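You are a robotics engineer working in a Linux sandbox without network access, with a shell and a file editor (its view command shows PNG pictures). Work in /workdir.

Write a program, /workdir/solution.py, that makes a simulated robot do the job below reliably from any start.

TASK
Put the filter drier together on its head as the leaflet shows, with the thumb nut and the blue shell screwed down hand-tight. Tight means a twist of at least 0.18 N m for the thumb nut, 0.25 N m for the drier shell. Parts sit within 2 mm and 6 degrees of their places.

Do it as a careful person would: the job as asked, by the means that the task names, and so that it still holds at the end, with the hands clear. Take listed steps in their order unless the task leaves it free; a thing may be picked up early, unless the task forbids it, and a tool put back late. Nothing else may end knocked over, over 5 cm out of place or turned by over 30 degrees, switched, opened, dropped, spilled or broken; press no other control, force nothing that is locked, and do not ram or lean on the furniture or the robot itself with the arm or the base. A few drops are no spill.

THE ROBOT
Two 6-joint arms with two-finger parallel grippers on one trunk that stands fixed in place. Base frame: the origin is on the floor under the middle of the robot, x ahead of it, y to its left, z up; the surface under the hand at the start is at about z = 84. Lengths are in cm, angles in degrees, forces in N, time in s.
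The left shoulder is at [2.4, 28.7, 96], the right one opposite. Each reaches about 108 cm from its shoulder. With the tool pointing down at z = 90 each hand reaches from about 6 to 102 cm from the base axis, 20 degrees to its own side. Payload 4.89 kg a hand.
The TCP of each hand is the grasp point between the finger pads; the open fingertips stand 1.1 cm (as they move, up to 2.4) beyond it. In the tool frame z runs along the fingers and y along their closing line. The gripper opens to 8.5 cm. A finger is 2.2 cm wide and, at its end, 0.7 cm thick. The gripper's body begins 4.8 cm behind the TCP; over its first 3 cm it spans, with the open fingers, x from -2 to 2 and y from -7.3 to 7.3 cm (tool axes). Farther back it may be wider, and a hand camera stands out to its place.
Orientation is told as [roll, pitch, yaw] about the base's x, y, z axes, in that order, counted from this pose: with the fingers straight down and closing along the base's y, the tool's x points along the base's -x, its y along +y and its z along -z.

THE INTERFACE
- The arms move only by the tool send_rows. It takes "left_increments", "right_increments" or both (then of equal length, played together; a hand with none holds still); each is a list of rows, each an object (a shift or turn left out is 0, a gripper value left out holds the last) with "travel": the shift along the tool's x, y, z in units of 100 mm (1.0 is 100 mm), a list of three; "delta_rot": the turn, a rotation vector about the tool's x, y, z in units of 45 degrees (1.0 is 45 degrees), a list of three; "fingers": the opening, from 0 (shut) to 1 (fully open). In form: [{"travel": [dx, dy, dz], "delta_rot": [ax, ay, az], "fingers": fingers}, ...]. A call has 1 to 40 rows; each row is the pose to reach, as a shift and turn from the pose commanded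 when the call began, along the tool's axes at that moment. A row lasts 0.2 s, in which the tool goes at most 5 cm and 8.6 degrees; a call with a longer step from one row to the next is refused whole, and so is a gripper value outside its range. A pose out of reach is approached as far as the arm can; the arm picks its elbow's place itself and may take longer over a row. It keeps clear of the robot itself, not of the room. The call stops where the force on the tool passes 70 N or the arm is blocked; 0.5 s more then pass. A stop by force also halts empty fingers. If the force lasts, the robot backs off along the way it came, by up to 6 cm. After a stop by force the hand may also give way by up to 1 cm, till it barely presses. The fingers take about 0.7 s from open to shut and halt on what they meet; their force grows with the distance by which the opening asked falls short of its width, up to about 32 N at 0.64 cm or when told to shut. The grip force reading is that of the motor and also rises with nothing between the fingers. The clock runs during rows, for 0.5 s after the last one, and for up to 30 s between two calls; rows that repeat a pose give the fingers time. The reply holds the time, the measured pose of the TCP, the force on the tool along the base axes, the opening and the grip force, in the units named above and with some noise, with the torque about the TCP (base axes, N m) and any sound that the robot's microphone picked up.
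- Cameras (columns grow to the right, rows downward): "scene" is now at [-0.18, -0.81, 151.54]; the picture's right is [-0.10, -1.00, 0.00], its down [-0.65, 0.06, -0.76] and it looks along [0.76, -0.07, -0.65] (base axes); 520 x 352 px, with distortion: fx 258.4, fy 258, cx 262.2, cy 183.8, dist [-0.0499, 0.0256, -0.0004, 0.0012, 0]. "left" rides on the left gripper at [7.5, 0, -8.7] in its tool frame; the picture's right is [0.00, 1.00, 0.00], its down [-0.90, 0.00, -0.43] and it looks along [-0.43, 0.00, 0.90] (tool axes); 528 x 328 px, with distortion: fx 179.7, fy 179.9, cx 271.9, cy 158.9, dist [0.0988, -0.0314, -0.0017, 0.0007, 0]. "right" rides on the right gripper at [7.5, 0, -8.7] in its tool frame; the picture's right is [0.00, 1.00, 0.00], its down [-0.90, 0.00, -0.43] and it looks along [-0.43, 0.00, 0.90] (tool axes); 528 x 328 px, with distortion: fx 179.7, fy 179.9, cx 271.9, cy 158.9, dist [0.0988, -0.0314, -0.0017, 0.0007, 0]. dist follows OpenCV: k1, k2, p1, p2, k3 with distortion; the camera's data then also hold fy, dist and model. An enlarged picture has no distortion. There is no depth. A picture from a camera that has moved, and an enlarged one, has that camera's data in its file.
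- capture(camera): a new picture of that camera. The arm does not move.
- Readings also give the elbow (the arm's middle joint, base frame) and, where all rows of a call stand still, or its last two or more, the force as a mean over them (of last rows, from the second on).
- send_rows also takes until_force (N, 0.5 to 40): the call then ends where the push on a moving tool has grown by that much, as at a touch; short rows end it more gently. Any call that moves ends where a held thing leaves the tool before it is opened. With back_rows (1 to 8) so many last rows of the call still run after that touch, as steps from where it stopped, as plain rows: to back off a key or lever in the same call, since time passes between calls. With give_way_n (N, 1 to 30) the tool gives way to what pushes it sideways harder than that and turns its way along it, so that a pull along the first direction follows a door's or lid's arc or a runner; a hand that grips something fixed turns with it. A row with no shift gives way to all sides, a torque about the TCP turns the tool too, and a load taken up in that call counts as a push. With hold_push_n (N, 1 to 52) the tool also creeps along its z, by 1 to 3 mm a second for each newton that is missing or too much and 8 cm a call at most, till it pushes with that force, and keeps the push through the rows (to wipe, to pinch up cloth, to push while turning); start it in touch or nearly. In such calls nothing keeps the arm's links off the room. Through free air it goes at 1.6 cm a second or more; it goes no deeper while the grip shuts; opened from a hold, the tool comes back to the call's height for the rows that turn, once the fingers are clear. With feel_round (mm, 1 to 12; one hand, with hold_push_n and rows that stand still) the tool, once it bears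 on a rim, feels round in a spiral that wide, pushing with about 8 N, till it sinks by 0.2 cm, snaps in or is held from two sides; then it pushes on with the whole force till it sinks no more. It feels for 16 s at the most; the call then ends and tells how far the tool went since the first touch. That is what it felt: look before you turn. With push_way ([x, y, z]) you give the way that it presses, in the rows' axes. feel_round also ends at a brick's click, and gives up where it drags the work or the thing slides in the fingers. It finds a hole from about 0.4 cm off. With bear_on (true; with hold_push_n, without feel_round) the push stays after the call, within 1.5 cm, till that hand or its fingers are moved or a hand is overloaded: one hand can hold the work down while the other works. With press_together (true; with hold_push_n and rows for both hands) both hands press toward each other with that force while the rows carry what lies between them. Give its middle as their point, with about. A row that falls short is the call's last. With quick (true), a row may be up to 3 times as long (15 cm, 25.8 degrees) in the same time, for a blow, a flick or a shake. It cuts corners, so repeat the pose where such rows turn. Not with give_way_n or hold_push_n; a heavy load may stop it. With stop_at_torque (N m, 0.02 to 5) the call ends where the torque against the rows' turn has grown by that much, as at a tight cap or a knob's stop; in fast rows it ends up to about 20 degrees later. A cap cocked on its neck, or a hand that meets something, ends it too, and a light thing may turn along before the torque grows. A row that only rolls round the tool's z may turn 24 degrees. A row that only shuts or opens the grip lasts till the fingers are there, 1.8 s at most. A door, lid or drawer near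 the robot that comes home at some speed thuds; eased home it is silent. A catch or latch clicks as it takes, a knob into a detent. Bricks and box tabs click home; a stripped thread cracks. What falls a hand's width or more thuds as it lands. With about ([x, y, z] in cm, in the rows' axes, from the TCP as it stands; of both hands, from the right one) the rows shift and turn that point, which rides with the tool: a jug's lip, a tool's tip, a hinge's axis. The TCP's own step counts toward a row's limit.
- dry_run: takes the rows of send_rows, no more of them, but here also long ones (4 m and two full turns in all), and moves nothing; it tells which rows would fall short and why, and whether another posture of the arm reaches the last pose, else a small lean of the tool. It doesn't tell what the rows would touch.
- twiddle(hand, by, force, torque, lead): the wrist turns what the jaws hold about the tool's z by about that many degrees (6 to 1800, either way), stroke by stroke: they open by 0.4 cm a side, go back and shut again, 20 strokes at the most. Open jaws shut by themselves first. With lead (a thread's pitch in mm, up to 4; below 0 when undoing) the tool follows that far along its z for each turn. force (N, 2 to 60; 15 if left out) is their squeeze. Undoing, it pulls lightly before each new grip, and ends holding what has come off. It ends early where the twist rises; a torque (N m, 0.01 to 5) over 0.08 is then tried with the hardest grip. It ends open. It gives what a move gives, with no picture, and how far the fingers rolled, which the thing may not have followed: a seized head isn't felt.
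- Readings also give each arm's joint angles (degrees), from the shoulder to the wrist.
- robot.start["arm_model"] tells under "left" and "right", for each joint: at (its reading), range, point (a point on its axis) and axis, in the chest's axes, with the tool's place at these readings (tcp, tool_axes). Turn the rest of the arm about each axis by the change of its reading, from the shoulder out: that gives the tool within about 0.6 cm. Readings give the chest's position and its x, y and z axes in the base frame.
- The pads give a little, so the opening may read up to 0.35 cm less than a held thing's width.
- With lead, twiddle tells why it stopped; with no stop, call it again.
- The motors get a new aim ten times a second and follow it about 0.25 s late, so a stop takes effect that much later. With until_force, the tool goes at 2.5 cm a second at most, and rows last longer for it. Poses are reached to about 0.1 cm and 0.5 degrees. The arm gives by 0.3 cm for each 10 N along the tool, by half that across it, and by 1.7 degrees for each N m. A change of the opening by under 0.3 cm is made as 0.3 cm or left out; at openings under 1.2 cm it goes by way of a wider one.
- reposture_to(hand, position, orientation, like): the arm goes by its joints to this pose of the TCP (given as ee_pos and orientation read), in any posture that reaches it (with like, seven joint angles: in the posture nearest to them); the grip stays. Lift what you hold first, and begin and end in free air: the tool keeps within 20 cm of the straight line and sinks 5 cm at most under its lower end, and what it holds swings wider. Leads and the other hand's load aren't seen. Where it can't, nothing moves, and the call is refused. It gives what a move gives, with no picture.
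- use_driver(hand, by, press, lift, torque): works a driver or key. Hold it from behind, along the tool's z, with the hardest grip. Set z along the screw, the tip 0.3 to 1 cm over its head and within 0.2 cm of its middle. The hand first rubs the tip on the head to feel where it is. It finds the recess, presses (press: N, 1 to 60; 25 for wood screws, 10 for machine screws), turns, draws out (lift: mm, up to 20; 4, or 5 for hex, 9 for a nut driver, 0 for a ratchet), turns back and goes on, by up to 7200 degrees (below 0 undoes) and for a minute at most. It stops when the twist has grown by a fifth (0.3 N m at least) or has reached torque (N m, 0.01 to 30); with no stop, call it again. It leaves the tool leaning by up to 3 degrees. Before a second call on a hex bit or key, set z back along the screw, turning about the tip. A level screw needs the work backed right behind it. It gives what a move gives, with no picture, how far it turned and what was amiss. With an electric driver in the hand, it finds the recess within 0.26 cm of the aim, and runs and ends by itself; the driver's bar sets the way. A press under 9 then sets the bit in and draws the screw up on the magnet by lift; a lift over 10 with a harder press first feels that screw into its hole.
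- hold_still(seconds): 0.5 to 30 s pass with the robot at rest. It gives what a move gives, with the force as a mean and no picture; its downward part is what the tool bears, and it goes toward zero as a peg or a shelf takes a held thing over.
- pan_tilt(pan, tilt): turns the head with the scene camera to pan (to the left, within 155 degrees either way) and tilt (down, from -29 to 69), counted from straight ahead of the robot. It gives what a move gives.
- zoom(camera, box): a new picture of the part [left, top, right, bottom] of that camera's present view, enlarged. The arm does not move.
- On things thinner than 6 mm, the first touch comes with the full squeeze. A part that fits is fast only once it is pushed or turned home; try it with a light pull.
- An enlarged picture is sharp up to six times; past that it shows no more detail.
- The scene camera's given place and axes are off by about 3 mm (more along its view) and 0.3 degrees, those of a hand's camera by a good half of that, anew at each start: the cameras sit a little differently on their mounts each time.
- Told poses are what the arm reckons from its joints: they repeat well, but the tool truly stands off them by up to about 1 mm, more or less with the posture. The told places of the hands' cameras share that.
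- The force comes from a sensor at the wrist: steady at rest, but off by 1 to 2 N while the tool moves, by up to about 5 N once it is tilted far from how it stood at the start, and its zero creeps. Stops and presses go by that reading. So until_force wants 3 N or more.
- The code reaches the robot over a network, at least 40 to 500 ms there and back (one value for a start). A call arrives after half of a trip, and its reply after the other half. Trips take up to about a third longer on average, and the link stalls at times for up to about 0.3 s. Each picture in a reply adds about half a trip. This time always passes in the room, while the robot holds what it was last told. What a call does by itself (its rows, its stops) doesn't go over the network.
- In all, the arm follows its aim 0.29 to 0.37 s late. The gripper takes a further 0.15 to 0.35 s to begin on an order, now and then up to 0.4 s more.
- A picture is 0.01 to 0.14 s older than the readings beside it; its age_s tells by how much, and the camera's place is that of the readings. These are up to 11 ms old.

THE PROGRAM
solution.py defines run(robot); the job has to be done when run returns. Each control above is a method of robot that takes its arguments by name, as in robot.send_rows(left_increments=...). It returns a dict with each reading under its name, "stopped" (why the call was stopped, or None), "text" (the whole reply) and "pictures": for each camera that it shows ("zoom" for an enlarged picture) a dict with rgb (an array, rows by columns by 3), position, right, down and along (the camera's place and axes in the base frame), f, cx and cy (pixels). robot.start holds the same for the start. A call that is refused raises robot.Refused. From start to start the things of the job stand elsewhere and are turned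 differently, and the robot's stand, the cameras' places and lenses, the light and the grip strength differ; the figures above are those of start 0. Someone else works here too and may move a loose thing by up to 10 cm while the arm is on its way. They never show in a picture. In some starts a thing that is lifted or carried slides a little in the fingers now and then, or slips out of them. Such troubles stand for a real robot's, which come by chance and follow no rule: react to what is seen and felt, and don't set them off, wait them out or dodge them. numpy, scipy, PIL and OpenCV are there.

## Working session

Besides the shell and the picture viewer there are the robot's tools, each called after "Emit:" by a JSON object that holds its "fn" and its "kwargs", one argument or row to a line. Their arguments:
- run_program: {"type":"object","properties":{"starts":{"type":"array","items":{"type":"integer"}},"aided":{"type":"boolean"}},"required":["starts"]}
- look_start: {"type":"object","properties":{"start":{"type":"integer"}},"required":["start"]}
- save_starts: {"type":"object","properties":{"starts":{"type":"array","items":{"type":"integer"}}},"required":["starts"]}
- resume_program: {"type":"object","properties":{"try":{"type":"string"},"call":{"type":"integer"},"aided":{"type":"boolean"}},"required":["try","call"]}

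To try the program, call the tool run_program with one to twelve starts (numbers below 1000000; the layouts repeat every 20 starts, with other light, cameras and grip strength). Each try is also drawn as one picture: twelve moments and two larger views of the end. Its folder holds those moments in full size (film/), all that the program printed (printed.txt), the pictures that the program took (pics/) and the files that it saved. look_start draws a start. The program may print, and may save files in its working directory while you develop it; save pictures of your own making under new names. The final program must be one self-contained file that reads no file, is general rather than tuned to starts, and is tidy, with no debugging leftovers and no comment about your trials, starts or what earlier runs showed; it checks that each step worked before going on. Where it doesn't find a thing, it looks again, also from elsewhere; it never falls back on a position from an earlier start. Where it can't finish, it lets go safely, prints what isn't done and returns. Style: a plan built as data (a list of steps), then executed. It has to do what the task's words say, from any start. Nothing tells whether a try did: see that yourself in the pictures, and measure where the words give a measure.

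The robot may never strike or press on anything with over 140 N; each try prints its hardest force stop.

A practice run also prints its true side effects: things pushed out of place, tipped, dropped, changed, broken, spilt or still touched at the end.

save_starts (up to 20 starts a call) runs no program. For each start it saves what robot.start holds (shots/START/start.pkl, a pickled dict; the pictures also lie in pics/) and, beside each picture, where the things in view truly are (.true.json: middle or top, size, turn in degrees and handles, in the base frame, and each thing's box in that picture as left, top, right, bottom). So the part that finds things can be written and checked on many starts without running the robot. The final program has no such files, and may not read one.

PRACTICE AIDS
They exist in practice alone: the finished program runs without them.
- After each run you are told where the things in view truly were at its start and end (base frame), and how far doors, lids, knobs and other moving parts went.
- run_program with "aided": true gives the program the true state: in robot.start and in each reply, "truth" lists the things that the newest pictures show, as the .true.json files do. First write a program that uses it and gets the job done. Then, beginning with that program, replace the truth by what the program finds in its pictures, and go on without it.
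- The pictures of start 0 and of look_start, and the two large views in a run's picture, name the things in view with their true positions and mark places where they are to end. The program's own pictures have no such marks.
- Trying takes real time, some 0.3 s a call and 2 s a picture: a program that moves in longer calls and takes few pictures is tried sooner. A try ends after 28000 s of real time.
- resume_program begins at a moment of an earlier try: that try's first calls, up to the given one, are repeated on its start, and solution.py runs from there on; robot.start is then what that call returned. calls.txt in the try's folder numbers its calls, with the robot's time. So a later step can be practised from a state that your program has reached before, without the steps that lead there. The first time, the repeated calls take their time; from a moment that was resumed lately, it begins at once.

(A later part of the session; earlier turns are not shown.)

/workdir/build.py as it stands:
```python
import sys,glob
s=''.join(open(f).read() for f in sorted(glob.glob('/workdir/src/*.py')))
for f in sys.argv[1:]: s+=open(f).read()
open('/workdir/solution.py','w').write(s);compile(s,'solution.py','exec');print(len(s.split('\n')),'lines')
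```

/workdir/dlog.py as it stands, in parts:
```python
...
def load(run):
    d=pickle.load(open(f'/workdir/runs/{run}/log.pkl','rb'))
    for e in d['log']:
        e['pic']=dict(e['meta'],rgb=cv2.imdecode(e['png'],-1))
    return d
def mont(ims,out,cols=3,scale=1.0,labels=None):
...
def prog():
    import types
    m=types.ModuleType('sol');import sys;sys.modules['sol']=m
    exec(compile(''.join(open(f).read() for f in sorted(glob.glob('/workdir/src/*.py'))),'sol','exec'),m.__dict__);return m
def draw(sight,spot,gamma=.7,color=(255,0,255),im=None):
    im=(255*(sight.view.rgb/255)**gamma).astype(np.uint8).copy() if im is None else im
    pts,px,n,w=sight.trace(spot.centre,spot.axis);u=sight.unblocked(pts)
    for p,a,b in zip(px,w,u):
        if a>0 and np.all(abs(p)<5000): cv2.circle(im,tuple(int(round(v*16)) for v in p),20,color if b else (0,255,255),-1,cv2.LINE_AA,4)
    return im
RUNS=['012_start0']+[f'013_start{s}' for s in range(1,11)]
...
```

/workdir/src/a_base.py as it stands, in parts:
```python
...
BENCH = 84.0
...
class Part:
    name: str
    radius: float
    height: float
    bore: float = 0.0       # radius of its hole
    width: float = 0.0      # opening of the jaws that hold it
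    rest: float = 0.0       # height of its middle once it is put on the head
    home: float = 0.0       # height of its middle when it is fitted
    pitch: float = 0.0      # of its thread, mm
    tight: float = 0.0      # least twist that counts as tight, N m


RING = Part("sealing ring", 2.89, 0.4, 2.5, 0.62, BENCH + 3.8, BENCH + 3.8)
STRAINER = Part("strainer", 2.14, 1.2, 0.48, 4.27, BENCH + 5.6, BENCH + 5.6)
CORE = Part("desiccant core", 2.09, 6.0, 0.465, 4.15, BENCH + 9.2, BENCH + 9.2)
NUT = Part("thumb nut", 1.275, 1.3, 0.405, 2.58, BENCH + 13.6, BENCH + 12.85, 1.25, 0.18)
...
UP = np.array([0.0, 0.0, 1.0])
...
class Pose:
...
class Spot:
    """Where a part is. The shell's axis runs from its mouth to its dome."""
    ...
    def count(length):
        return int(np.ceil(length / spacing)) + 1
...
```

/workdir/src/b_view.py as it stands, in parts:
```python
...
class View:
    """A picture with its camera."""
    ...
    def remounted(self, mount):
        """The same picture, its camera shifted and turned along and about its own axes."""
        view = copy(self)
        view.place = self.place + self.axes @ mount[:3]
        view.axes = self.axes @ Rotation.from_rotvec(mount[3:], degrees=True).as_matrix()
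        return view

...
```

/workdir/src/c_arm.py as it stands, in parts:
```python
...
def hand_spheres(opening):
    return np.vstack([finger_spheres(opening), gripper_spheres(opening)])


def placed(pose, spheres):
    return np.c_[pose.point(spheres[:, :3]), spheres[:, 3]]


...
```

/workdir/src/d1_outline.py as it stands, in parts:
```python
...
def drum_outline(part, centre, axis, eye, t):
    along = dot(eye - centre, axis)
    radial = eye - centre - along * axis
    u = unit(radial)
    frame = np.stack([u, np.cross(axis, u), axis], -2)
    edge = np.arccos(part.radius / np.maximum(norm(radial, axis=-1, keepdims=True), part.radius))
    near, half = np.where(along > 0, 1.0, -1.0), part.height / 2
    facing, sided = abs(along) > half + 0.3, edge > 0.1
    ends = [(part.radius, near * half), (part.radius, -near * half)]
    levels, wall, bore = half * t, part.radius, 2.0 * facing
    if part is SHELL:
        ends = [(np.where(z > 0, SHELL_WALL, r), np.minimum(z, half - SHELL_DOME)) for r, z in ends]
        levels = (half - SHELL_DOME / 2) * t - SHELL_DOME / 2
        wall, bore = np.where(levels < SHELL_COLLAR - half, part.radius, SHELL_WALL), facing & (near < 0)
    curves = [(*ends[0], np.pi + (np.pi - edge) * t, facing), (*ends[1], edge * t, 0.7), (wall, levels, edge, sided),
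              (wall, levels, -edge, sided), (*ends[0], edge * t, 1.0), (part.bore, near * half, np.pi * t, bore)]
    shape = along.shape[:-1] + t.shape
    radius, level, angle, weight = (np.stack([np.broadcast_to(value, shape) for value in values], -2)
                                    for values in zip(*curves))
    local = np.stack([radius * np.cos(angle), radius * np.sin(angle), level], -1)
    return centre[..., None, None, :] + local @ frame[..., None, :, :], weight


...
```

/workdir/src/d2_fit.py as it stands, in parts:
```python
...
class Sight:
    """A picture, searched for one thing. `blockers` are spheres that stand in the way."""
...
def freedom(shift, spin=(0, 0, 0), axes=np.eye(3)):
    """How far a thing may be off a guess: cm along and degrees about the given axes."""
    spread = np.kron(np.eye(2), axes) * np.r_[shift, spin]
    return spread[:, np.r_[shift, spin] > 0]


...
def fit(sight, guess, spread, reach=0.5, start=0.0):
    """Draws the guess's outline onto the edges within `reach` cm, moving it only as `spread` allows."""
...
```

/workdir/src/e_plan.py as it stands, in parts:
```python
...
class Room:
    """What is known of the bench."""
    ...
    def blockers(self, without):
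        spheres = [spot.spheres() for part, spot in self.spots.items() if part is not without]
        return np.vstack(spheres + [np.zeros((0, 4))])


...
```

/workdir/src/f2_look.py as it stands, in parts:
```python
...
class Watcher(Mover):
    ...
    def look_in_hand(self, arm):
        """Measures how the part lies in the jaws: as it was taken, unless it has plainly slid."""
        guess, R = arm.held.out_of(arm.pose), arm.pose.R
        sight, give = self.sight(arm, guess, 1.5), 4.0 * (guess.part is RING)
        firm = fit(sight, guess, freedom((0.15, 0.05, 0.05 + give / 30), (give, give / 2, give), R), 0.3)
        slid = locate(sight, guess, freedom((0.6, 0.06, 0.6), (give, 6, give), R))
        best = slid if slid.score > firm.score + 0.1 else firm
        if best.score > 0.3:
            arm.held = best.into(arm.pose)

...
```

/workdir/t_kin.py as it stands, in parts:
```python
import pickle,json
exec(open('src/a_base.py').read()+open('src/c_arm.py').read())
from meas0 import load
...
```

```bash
            print("Not done: " + "; ".join(left.title for left in PLAN[index:]))
            return
    print("The filter drier is assembled and tight.")
E
python3 - <<'E'
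def sub(f,a,b):
    s=open(f).read();assert s.count(a)==1,(f,a);open(f,'w').write(s.replace(a,b))
f='/workdir/src/d3_find.py'
sub(f,'''    if len(sightings) < 3:
        raise Setback("the holes in the head are not seen clearly")
''','''    if len(sightings) < 3:
        return None
''')
sub(f,'''    if np.median(abs(result.fun)) > 1.5:
        raise Setback("the pictures of the head do not agree")
    return result.x[:6], head.centre + np.r_[result.x[6:8], 0]
''','''    return (result.x[:6], head.centre + np.r_[result.x[6:8], 0]) if np.median(abs(result.fun)) < 1.5 else None
''')
sub(f,'''on which all its pictures agree."""''','''on which its pictures agree; or None."""''')
sub(f,'freedom((0.45, 0.45, 0.15), (0, 0, 2)))','freedom((0.8, 0.8, 0.15), (0, 0, 2)))')
sub(f,'''def search(sight,''','''def seat_freedom(part):
    return freedom((0.15, 0.15, 0.5), (7, 7, 0)) if part is RING else freedom((0.1, 0.1, 0.5), (0.7, 0.7, 0))


def search(sight,''')
E
cat > dev_log.py <<'E'


# ======== development overlay: logs pictures, estimates and (if aided) the truth; the program itself does not use it
import pickle as _pickle, time as _time
_LOG=[];_TRUTH={};_JOB=[];_STACK=[]
_F=open('detail.txt','w')
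def _p(*a): print(*a,file=_F,flush=True)
class _Spy:
    def __init__(s,robot): s._r=robot;s.start=robot.start;s.Refused=robot.Refused;s.n=0;s.time=0;s._t(robot.start)
    def _t(s,rep):
        t=rep.get('truth') or []
        t=t if isinstance(t,list) else t.get('things',[])
        s.fresh={x['name']:x for x in t};_TRUTH.update(s.fresh)
    def __getattr__(s,k):
        def call(**kw):
            rep=getattr(s._r,k)(**kw);s.n+=1;s.time=rep.get('time',s.time)
            if rep.get('pictures') and 'camera' in kw:
                s._t(rep);j=_JOB[0]
                for name,p in rep['pictures'].items():
                    cam=j.scene if kw['camera']=='scene' else j.cameras[j.arms[kw['camera']=='right']]
                    _LOG.append(dict(n=s.n,tag='/'.join(_STACK),cam=kw['camera'],kind=k,png=cv2.imencode('.png',p['rgb'])[1],meta={a:b for a,b in p.items() if a!='rgb'},truth=dict(_TRUTH),fresh=list(s.fresh),mount=cam.mount.copy(),
                      spots={q.name:(x.centre,x.axis) for q,x in j.room.spots.items()},rods={a.side:r for a,r in j.rods.items()},
                      arms={a.side:(a.pose.p,a.pose.R,a.opening,a.held and (a.held.part.name,a.held.centre,a.held.axis)) for a in j.arms}))
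            elif rep.get('stopped') or 'heard' in rep['text'] or 'feel_round' in kw or k=='twiddle':
                _p(f'      [{s.n} t={s.time:.0f}] {k}:',(rep.get('stopped') or '')[:400 if 'feel_round' in kw else 75],*[l[:250] for l in rep['text'].split('\n') if not l.startswith(('left','right','chest','head ','time','stopped'))])
            return rep
        return call
def _short(x): return x.name.split()[-1] if isinstance(x,Part) else _short(x.part) if isinstance(x,(Spot,Sight)) else x.side[0] if isinstance(x,Arm) else ''
def _spot(x):
    if x is None: return 'None'
    t=_TRUTH.get(x.part.name);s=f'{x.centre} tilt {angle_between(x.axis,UP):.0f} az {bearing(x.axis):.0f} sc {x.score:.2f}'
    return s+(f' | err {x.centre-t["centre"]} tilt {t["tilt"]} yaw {t["yaw"]}' if t else '')
def _wrap(owner,name,show=None):
    f=getattr(owner,name)
    def g(s,*a,**k):
        _STACK.append(' '.join([name]+[x for x in map(_short,a) if x]));n0=s.robot.n
        try:
            r=f(s,*a,**k)
            if show: _p(f'{n0}-{s.robot.n} t={s.robot.time:.0f}',_STACK[-1]+':',show(s,r,*a))
            return r
        except Setback as e:
            if not hasattr(e,'said'): e.said=1;_p(f'{n0}-{s.robot.n} t={s.robot.time:.0f}',_STACK[-1],'!!',e)
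            raise
        finally: _STACK.pop()
    setattr(owner,name,g)
_S=lambda s,r,*a:_spot(r)
for _n in ('look_for_head','look_at','measure_freely','tell_ends','inspect','find'): _wrap(Job,_n,_S)
_wrap(Job,'pick_out',lambda s,r,sight,*a:_spot(r) if r.score<SURE[r.part]+.03 or len(s.rods)==0 or r.part in s.disturbed else f'{r.score:.2f}')
_wrap(Job,'calibrate',lambda s,r:f'{[(a.side,p,s.cameras[a].mount) for a,p in s.rods.items()]} scene {s.scene.mount[:3]}')
_wrap(Job,'look_in_hand',lambda s,r,arm:_spot(arm.held.out_of(arm.pose))+f' open {arm.opening}')
_wrap(Job,'plan_grasp',lambda s,r,*a:f'{r[0].side} tilt {angle_between(r[1].pose.R[:,2],-UP):.0f} cost {r[1].cost:.1f}')
_wrap(Job,'sink',lambda s,r,arm,end:f'{r} z {s.held_height(arm):.2f} end {end:.2f} xy {(arm.pose.point(arm.held.centre)-s.rods[arm])[:2]}')
_wrap(Job,'feel_in',lambda s,r,arm,end:f'{r} z {s.held_height(arm):.2f} xy {(arm.pose.point(arm.held.centre)-s.rods[arm])[:2]}')
for _n in ('press_ring','put_down','put_on','screw_down','recover','pick_up'): _wrap(Job,_n,lambda s,r,*a:'done')
_wrap(Job,'survey')
_ms=mouth_score
def mouth_score(sight,shell):
    r=_ms(sight,shell);_p(f'   mouth_score az {bearing(shell.axis):.0f}: {r:.2f}');return r
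_init=Job.__init__
def _init2(s,robot): _init(s,robot);_JOB[:]=[s]
Job.__init__=_init2
_run=run
def run(robot):
    np.set_printoptions(suppress=True,precision=2,linewidth=200);t0=_time.process_time();spy=_Spy(robot)
    try: (globals().get('_dev') or _run)(spy)
    except Exception:
        import traceback;print(traceback.format_exc()[-900:])
    finally:
        _pickle.dump(dict(log=_LOG,head=_JOB[0].room.spots.get(HEAD) and _JOB[0].room.head),open('log.pkl','wb'));_p('calls',spy.n,'cpu',round(_time.process_time()-t0))
E
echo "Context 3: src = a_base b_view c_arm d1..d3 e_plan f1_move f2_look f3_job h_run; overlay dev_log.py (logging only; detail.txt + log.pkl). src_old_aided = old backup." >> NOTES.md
python3 build.py dev_log.py
```

```text
1706 lines
```

Emit:
{"fn": "run_program", "kwargs": {
  "starts": [1],
  "aided": true
}}

```text
start 1: the program ran to its end; ended at 746 s after 219 calls; force stops 0; side effects: none; picture: runs/014_start1/film.png
truly, at the start (base frame, cm): sealing ring middle [51.0, 11.0, 85.7], turned -90.0 degrees; strainer middle [45.8, -2.7, 84.6], turned -153.0 degrees; desiccant core middle [43.5, 17.9, 87.0], turned -75.0 degrees; thumb nut middle [56.7, -15.7, 84.7], turned 154.0 degrees; drier shell middle [72.3, -22.5, 86.9], turned -137.0 degrees; left carton flap middle [76.3, -42.5, 108.1], turned to 100.0 degrees (shut 0.0, open 190.0); vice jaw middle [41.0, 36.0, 91.0], slid to 0.0 (shut 0.0, open 8.0); vice screw bar middle [33.5, 36.0, 88.6], turned to 0.0 degrees (shut 0.0, open 200.0); back carton flap middle [93.1, -37.3, 108.1], turned to 104.0 degrees (shut 0.0, open 190.0)
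truly, at the end (base frame, cm): sealing ring middle [60.1, -3.1, 87.8], turned -69.0 degrees; strainer middle [60.0, -3.0, 89.6], turned -154.0 degrees; desiccant core middle [60.1, -3.0, 93.2], turned -89.0 degrees; thumb nut middle [60.0, -3.0, 96.9], turned -175.0 degrees; drier shell middle [60.0, -3.0, 93.4], turned -152.0 degrees; vice jaw middle [41.0, 36.0, 91.0], slid to 0.0 (shut 0.0, open 8.0); vice screw bar middle [33.5, 36.0, 88.6], turned to 0.0 degrees (shut 0.0, open 200.0); left carton flap middle [76.3, -42.5, 108.1], turned to 100.0 degrees (shut 0.0, open 190.0)
truly, parts that move: left carton flap turns from 0 (shut) to 190 (open) degrees: 100 at the start, 100 to 100 on the way, 100 at the end; vice jaw slides from 0 (shut) to 80 (open) mm: 0 at the start, 0 to 0 on the way, 0 at the end; vice screw bar turns from 0 (shut) to 200 (open) degrees: 0 at the start, 0 to 0 on the way, 0 at the end; back carton flap turns from 0 (shut) to 190 (open) degrees: 104 at the start, 104 to 104 on the way, 104 at the end; front carton flap turns from 0 (shut) to 190 (open) degrees: 98 at the start, 98 to 98 on the way, 98 at the end; right carton flap turns from 0 (shut) to 190 (open) degrees: 96 at the start, 96 to 96 on the way, 96 at the end; manual cover turns from 0 (shut) to 180 (open) degrees: -0 at the start, -0 to -0 on the way, -0 at the end
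The filter drier is assembled and tight.
```

```bash
cd /workdir && cut -c1-230 runs/014_start1/detail.txt
```

```text
2-8 t=9 look_for_head: [60.   -2.57 84.  ] tilt 90 az -0 sc 0.71
8-11 t=16 look_for_head: [60.01 -2.57 84.  ] tilt 90 az 0 sc 0.71
18-18 t=16 pick_out stand: [51.13 11.38 84.  ] tilt 90 az 0 sc 0.72
18-18 t=16 pick_out shell: [ 72.19 -22.02  86.87] tilt 90 az -138 sc 0.69 | err [-0.11  0.48 -0.03] tilt 90 yaw -137.0
18-18 t=16 pick_out core: [43.51 18.27 87.  ] tilt 0 az 0 sc 0.76 | err [ 0.01  0.37 -0.  ] tilt 0 yaw -75.0
18-18 t=16 pick_out ring: [51.   11.39 85.7 ] tilt 0 az 0 sc 0.88 | err [-0.    0.39 -0.  ] tilt 0 yaw -90.0
18-18 t=16 pick_out strainer: [45.9  -2.27 84.6 ] tilt 0 az 0 sc 0.92 | err [ 0.1   0.43 -0.  ] tilt 0 yaw -153.0
18-18 t=16 pick_out nut: [ 56.68 -15.2   84.65] tilt 0 az 0 sc 0.86 | err [-0.02  0.5  -0.05] tilt 0 yaw 154.0
18-41 t=98 calibrate: [('left', array([59.99, -2.93, 84.  ]), array([ 0.15,  0.2 ,  0.26, -0.04, -0.07,  0.15])), ('right', array([60.07, -2.92, 84.  ]), array([ 0.08, -0.14,  0.25,  0.14, -0.02,  0.07]))] scene [ 0.35 -0.02  0.02
49-49 t=106 pick_out shell: 0.69
49-49 t=106 pick_out core: 0.76
49-49 t=106 pick_out ring: 0.88
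49-49 t=106 pick_out strainer: 0.92
49-49 t=106 pick_out nut: 0.86
41-49 t=106 find ring: [51.01 11.05 85.7 ] tilt 0 az 0 sc 0.88 | err [ 0.01  0.05 -0.  ] tilt 0 yaw -90.0
49-49 t=106 plan_grasp ring: right tilt 28 cost 0.0
51-52 t=126 look_at r ring: [51.07 11.02 85.69] tilt 0 az 0 sc 0.84 | err [ 0.07  0.02 -0.01] tilt 0 yaw -90.0
49-58 t=139 pick_up ring: done
58-59 t=139 look_in_hand r: [51.12 10.99 89.8 ] tilt 2 az -67 sc 0.88 | err [ 0.12  0.09 -0.  ] tilt 3 yaw -91.0 open 0.67
60-61 t=144 look_in_hand r: [ 60.15  -2.94 100.11] tilt 1 az -14 sc 0.86 | err [0.15 0.06 0.01] tilt 1 yaw -73.0 open 0.67
62-65 t=157 sink r: True z 89.18 end 89.35 xy [-0.03 -0.01]
67-71 t=169 inspect ring: [60.13 -2.93 87.65] tilt 0 az 171 sc 0.51 | err [ 0.03  0.17 -0.15] tilt 0 yaw -69.0
41-71 t=169 put_on ring: done
79-79 t=175 pick_out shell: 0.69
79-79 t=175 pick_out core: 0.76
79-79 t=175 pick_out strainer: 0.92
79-79 t=175 pick_out nut: 0.87
71-79 t=175 find strainer: [45.92 -2.62 84.6 ] tilt 0 az 0 sc 0.92 | err [ 0.12  0.08 -0.  ] tilt 0 yaw -153.0
79-79 t=175 plan_grasp strainer: right tilt 30 cost 1.0
81-82 t=197 look_at r strainer: [45.93 -2.61 84.6 ] tilt 0 az 0 sc 0.82 | err [ 0.13  0.09 -0.  ] tilt 0 yaw -153.0
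79-88 t=212 pick_up strainer: done
88-89 t=212 look_in_hand r: [45.93 -2.61 88.34] tilt 3 az 30 sc 0.83 | err [ 0.03  0.09 -0.26] tilt 0 yaw -153.0 open 4.27
90-91 t=217 look_in_hand r: [ 60.06  -2.96 100.54] tilt 0 az -150 sc 0.76 | err [ 0.06  0.14 -0.26] tilt 4 yaw -153.0 open 4.27
94-97 t=232 sink r: True z 90.98 end 91.09 xy [-0.04 -0.04]
99-101 t=240 inspect strainer: [60.05 -2.96 89.61] tilt 0 az -134 sc 0.84 | err [0.05 0.04 0.01] tilt 0 yaw -154.0
71-101 t=240 put_on strainer: done
109-109 t=246 pick_out shell: 0.69
109-109 t=246 pick_out core: 0.75
109-109 t=246 pick_out nut: 0.87
101-109 t=246 find core: [43.53 17.91 87.  ] tilt 0 az 0 sc 0.75 | err [ 0.03  0.01 -0.  ] tilt 0 yaw -75.0
109-109 t=246 plan_grasp core: left tilt 0 cost 0.0
111-112 t=264 look_at l core: [43.49 17.99 87.  ] tilt 0 az 0 sc 0.70 | err [-0.01  0.09 -0.  ] tilt 0 yaw -75.0
109-118 t=278 pick_up core: done
118-119 t=278 look_in_hand l: [43.42 18.08 90.99] tilt 0 az 120 sc 0.81 | err [-0.08  0.08 -0.01] tilt 0 yaw -74.0 open 4.15
120-121 t=283 look_in_hand l: [ 59.99  -2.93 102.93] tilt 0 az 15 sc 0.75 | err [-0.01  0.07  0.03] tilt 0 yaw -89.0 open 4.15
124-127 t=298 sink l: True z 93.16 end 93.20 xy [ 0.01 -0.02]
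129-131 t=305 inspect core: [59.93 -2.89 93.34] tilt 1 az -15 sc 0.71 | err [-0.17  0.11  0.14] tilt 0 yaw -89.0
101-131 t=305 put_on core: done
139-139 t=311 pick_out shell: 0.69
139-139 t=311 pick_out nut: 0.87
131-139 t=311 find nut: [ 56.7  -15.55  84.65] tilt 0 az 0 sc 0.87 | err [ 0.    0.15 -0.05] tilt 0 yaw 154.0
139-139 t=311 plan_grasp nut: right tilt 0 cost 0.0
141-142 t=328 look_at r nut: [ 56.75 -15.61  84.65] tilt 0 az 0 sc 0.81 | err [ 0.05  0.09 -0.05] tilt 0 yaw 154.0
139-148 t=342 pick_up nut: done
148-149 t=342 look_in_hand r: [ 56.68 -15.57  88.58] tilt 0 az -147 sc 0.74 | err [-0.02  0.13 -0.02] tilt 0 yaw 154.0 open 2.59
150-151 t=347 look_in_hand r: [ 60.16  -2.93 100.58] tilt 0 az 39 sc 0.71 | err [ 0.06  0.07 -0.02] tilt 0 yaw 169.0 open 2.59
154-156 t=358 sink r: True z 97.59 end 97.60 xy [-0.01 -0.03]
158-160 t=365 inspect nut: [60.08 -2.93 97.57] tilt 0 az 120 sc 0.68 | err [ 0.08  0.07 -0.03] tilt 0 yaw 169.0
131-160 t=365 put_on nut: done
      [166 t=442] twiddle:  fingers rolled: 1060.0 strokes: 7
      [167 t=506] twiddle:  fingers rolled: 900.0 strokes: 6
      [168 t=542] twiddle: the twist at the wrist rose to the torque asked for fingers rolled: 186.0 strokes: 4
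169-171 t=547 inspect nut: [60.02 -2.95 96.99] tilt 0 az 122 sc 0.77 | err [0.02 0.05 0.09] tilt 0 yaw -175.0
160-171 t=547 screw_down nut: done
179-179 t=552 pick_out shell: 0.69
171-179 t=552 find shell: [ 72.21 -22.37  86.87] tilt 90 az -138 sc 0.69 | err [-0.09  0.13 -0.03] tilt 90 yaw -137.0
   mouth_score az -138: 0.96
   mouth_score az 42: 0.49
179-184 t=575 tell_ends shell: [ 72.21 -22.37  86.87] tilt 90 az -138 sc 0.69 | err [-0.09  0.13 -0.03] tilt 90 yaw -137.0
184-184 t=575 plan_grasp shell: right tilt 45 cost 0.0
187-188 t=587 look_at r shell: [ 72.31 -22.66  86.87] tilt 90 az -137 sc 0.72 | err [ 0.01 -0.16 -0.03] tilt 90 yaw -137.0
184-194 t=601 pick_up shell: done
194-195 t=601 look_in_hand r: [ 72.46 -22.57  90.93] tilt 90 az -137 sc 0.82 | err [0.06 0.03 0.03] tilt 90 yaw -45.0 open 5.76
197-198 t=611 look_in_hand r: [ 60.08  -2.88 105.4 ] tilt 0 az -5 sc 0.70 | err [0.08 0.02 0.  ] tilt 0 yaw -152.0 open 5.76
      [204 t=627] send_rows: stopped in row 9 (right hand): the force on the tool changed by as much as 
201-204 t=627 sink r: True z 94.11 end 94.00 xy [ 0.04 -0.02]
206-208 t=635 inspect shell: [60.06 -2.94 93.88] tilt 0 az 167 sc 0.79 | err [ 0.06  0.06 -0.12] tilt 0 yaw -152.0
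171-208 t=635 put_on shell: done
      [214 t=712] twiddle:  fingers rolled: 1060.0 strokes: 7
      [215 t=735] twiddle: the twist at the wrist rose to the torque asked for fingers rolled: 18.0 strokes: 2
216-218 t=740 inspect shell: [60.07 -2.99 93.39] tilt 0 az -122 sc 0.78 | err [ 0.07  0.01 -0.01] tilt 0 yaw -152.0
208-218 t=740 screw_down shell: done
calls 219 cpu 68
```

View /workdir/runs/014_start1/film.png

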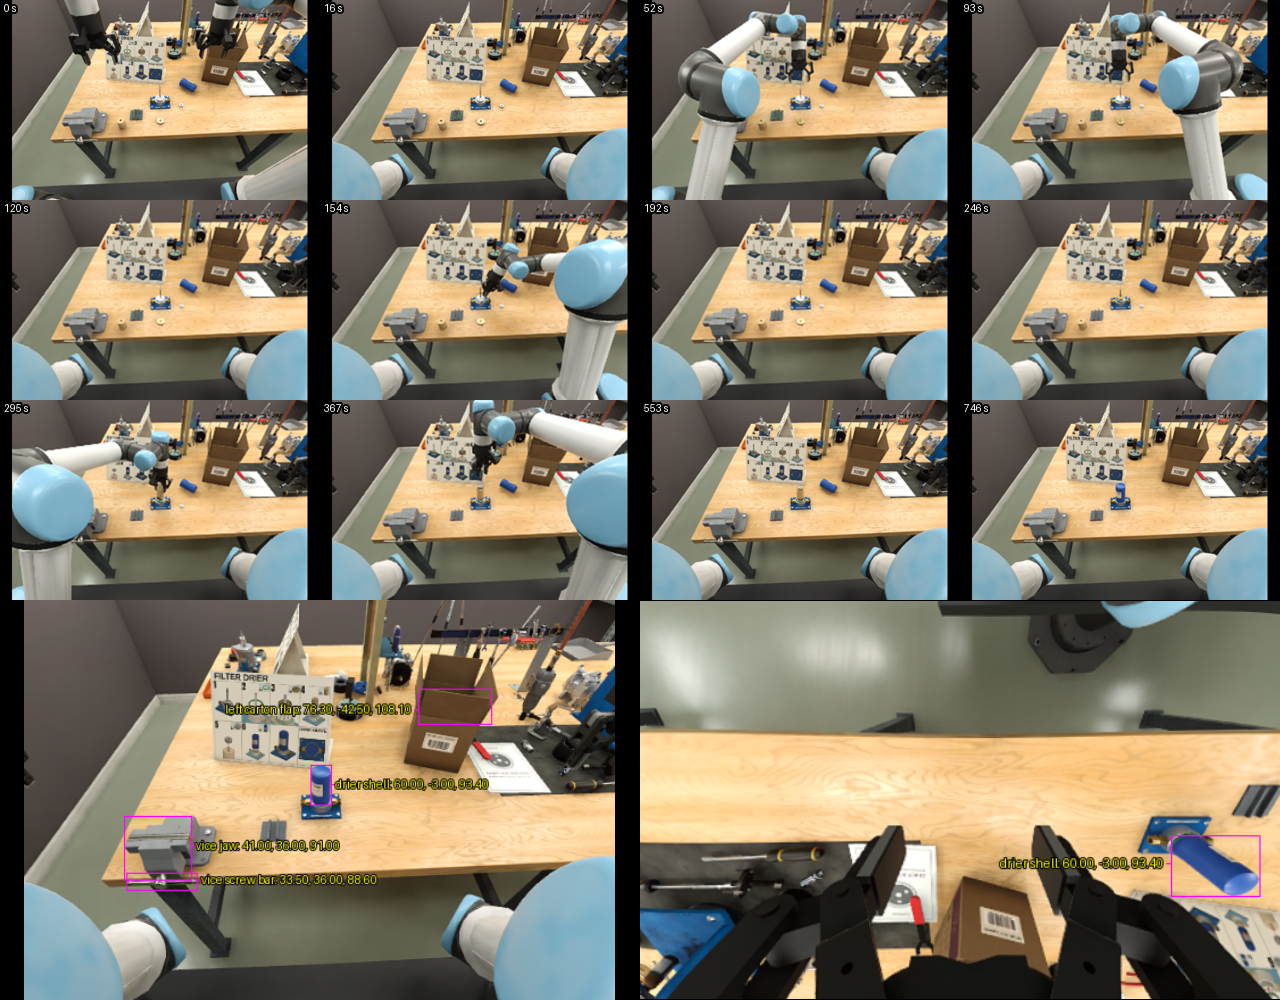

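```bash
cd /workdir && cat >> dlog.py <<'E'
def setup(S,e):
    """view, arm pose, opening and a Room as they were at a logged picture"""
    v=S.View(e['pic']).remounted(e['mount']);r=S.Room()
    for p in S.PARTS+(S.HEAD,S.STAND):
        if p.name in e['spots']: r.spots[p]=S.Spot(p,*e['spots'][p.name])
    if e['cam']=='scene': return v,None,r,r.blockers
    p,R,op,held=e['arms'][e['cam']];pose=S.Pose(p,R)
    return v,pose,r,lambda part:np.vstack([r.blockers(part),S.placed(pose,S.hand_spheres(op))])
E
cat > t_a.py <<'E'
from dlog import *
S=prog();globals().update({k:v for k,v in vars(S).items() if not k.startswith('__')})
d=load('014_start1');ims=[]
for e in d['log']:
    if 'strainer' in e['tag'] and ('look_' in e['tag']):
        v,pose,r,bl=setup(S,e);s=Sight(v,STRAINER,bl(STRAINER));t=e['truth']['strainer']
        g=Spot(STRAINER,np.array(t['centre'])+[.07,.08,0],UP);f=fit(s,g,freedom((.2,.2,0)),.3);print(e['tag'],f.centre-g.centre,f.score)
        if len(ims)<4: ims+=[v.rgb,draw(s,f)]
mont(ims,'a.png',2,1.3)
E
python3 t_a.py
```

```text
put_on strainer/pick_up strainer/look_at r strainer [0.05 0.01 0.  ] 0.8179874284287272
put_on strainer/look_in_hand r [-0.09  0.05  0.  ] 0.7889520488996562
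put_on strainer/look_in_hand r [0.   0.03 0.  ] 0.727298418459855
```

View /workdir/v/a.png

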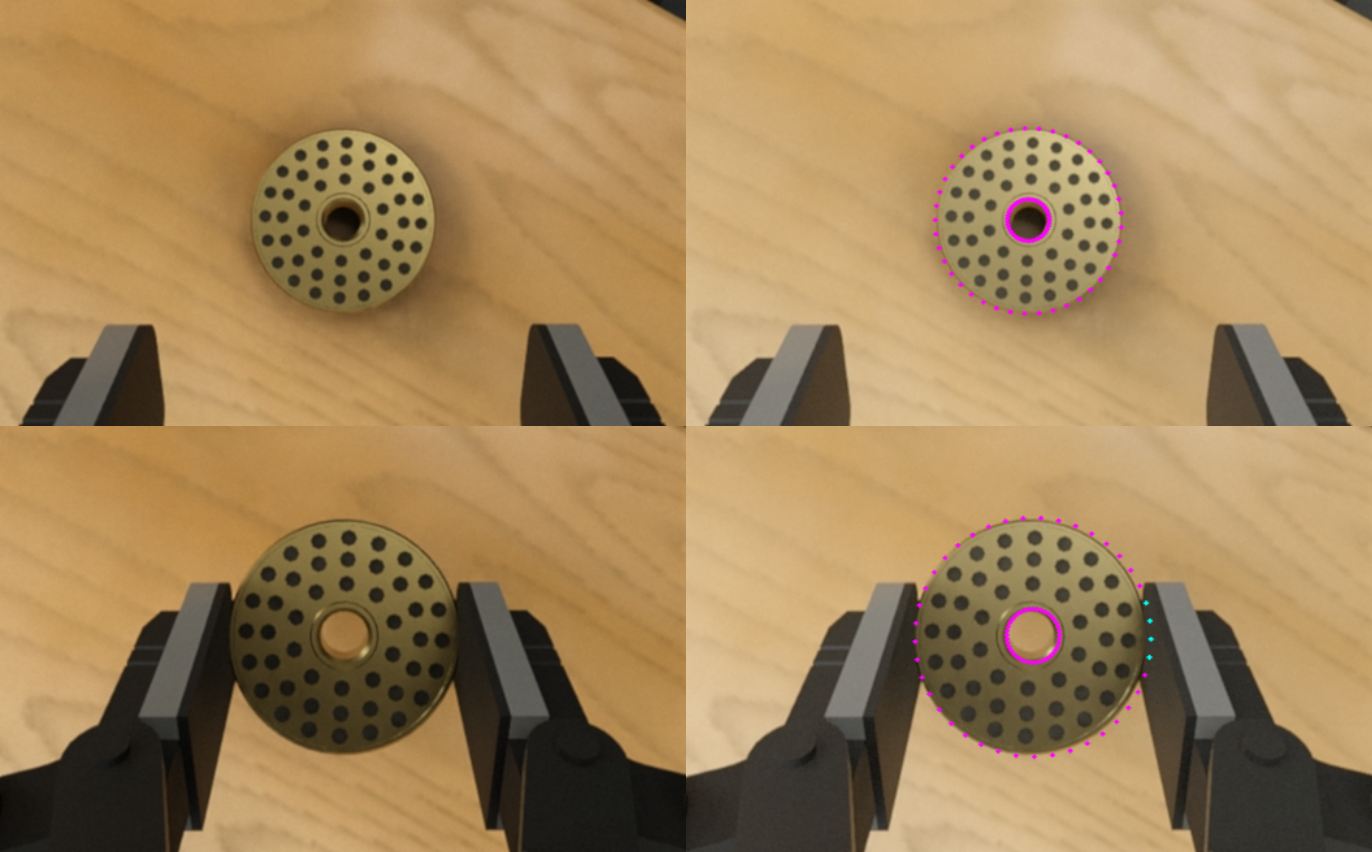

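```bash
cd /workdir && python3 - <<'E'
def sub(f,a,b):
    s=open(f).read();assert s.count(a)==1,(f,a);open(f,'w').write(s.replace(a,b))
sub('src/d1_outline.py','''    ends = [(part.radius, near * half), (part.radius, -near * half)]
    levels, wall, bore = half * t, part.radius, 2.0 * facing
''','''    rim = half - part.bevel
    ends = [(part.radius, near * rim), (part.radius, -near * rim)]
    levels, wall, bore = rim * t, part.radius, 2.0 * facing
''')
sub('src/a_base.py','''    tight: float = 0.0      # least twist that counts as tight, N m
''','''    tight: float = 0.0      # least twist that counts as tight, N m
    bevel: float = 0.0      # of its rims
''')
E
cat > t_dim2.py <<'E'
from dlog import *
S=prog();globals().update({k:v for k,v in vars(S).items() if not k.startswith('__')})
M=pickle.load(open('v/mounts.pkl','rb'))
for part in (STRAINER,CORE,NUT):
    C=[]
    for run in RUNS:
        for e in load(run)['log']:
            if e['tag'] in [k+' '+part.name for k in('look','hand','seat')] and e['truth'][part.name]['tilt']<2:
                m,off=M[run,e['cam']];v=View(e['pic']).remounted(m);p,R,op,held=e['arms'][e['cam']]
                c=np.array(e['truth'][part.name]['centre'])+off
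                if e['tag'][0]=='l': c[2]=BENCH+part.height/2
                C.append((Sight(v,part,placed(Pose(p,R),hand_spheres(op))),Spot(part,c,UP)))
    print(part.name,len(C));r0=part.radius;b0=part.bore
    for b in (0,.07,.14,.21):
        object.__setattr__(part,'bevel',b);row=[]
        for dr in (-.04,-.02,0,.02,.04):
            object.__setattr__(part,'radius',r0+dr);row.append(np.mean([fit(s,g,freedom((.1,.1,.02)),.2).score for s,g in C]))
        print(' bevel',b,np.round(row,3).tolist())
E
python3 t_dim2.py
```

```text
strainer 20
 bevel 0 [0.792, 0.788, 0.774, 0.729, 0.69]
 bevel 0.07 [0.774, 0.783, 0.785, 0.761, 0.724]
 bevel 0.14 [0.739, 0.756, 0.757, 0.746, 0.71]
 bevel 0.21 [0.708, 0.725, 0.715, 0.707, 0.692]
desiccant core 18
 bevel 0 [0.695, 0.698, 0.679, 0.64, 0.57]
 bevel 0.07 [0.655, 0.679, 0.677, 0.659, 0.603]
 bevel 0.14 [0.568, 0.6, 0.615, 0.62, 0.585]
 bevel 0.21 [0.518, 0.531, 0.542, 0.534, 0.52]
thumb nut 21
 bevel 0 [0.716, 0.72, 0.72, 0.715, 0.701]
 bevel 0.07 [0.695, 0.711, 0.714, 0.708, 0.687]
 bevel 0.14 [0.636, 0.666, 0.689, 0.682, 0.644]
 bevel 0.21 [0.574, 0.598, 0.62, 0.603, 0.573]
```

```bash
cd /workdir && cat > ed.py <<'E'
def sub(f,a,b):
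    f='/workdir/src/'+f if '/' not in f else f
    s=open(f).read();assert s.count(a)==1,(f,s.count(a),a);open(f,'w').write(s.replace(a,b))
def between(f,a,b,new):
    f='/workdir/src/'+f if '/' not in f else f
    s=open(f).read();assert s.count(a)==1,(f,s.count(a),a);i=s.index(a);j=s.index(b,i) if b else len(s);open(f,'w').write(s[:i]+new+s[j:])
E
python3 - <<'E'
from ed import *
sub('d1_outline.py','''    rim = half - part.bevel
    ends = [(part.radius, near * rim), (part.radius, -near * rim)]
    levels, wall, bore = rim * t, part.radius, 2.0 * facing
''','''    ends = [(part.radius, near * half), (part.radius, -near * half)]
    levels, wall, bore = half * t, part.radius, 2.0 * facing
''')
sub('a_base.py','''    bevel: float = 0.0      # of its rims
''','')
sub('a_base.py','"strainer", 2.14','"strainer", 2.115')
sub('a_base.py','core", 2.09','core", 2.08')
sub('f2_look.py','slid.score > firm.score + 0.1 ','slid.score > firm.score + 0.15 ')
E
python3 build.py dev_log.py
```

```text
1706 lines
```

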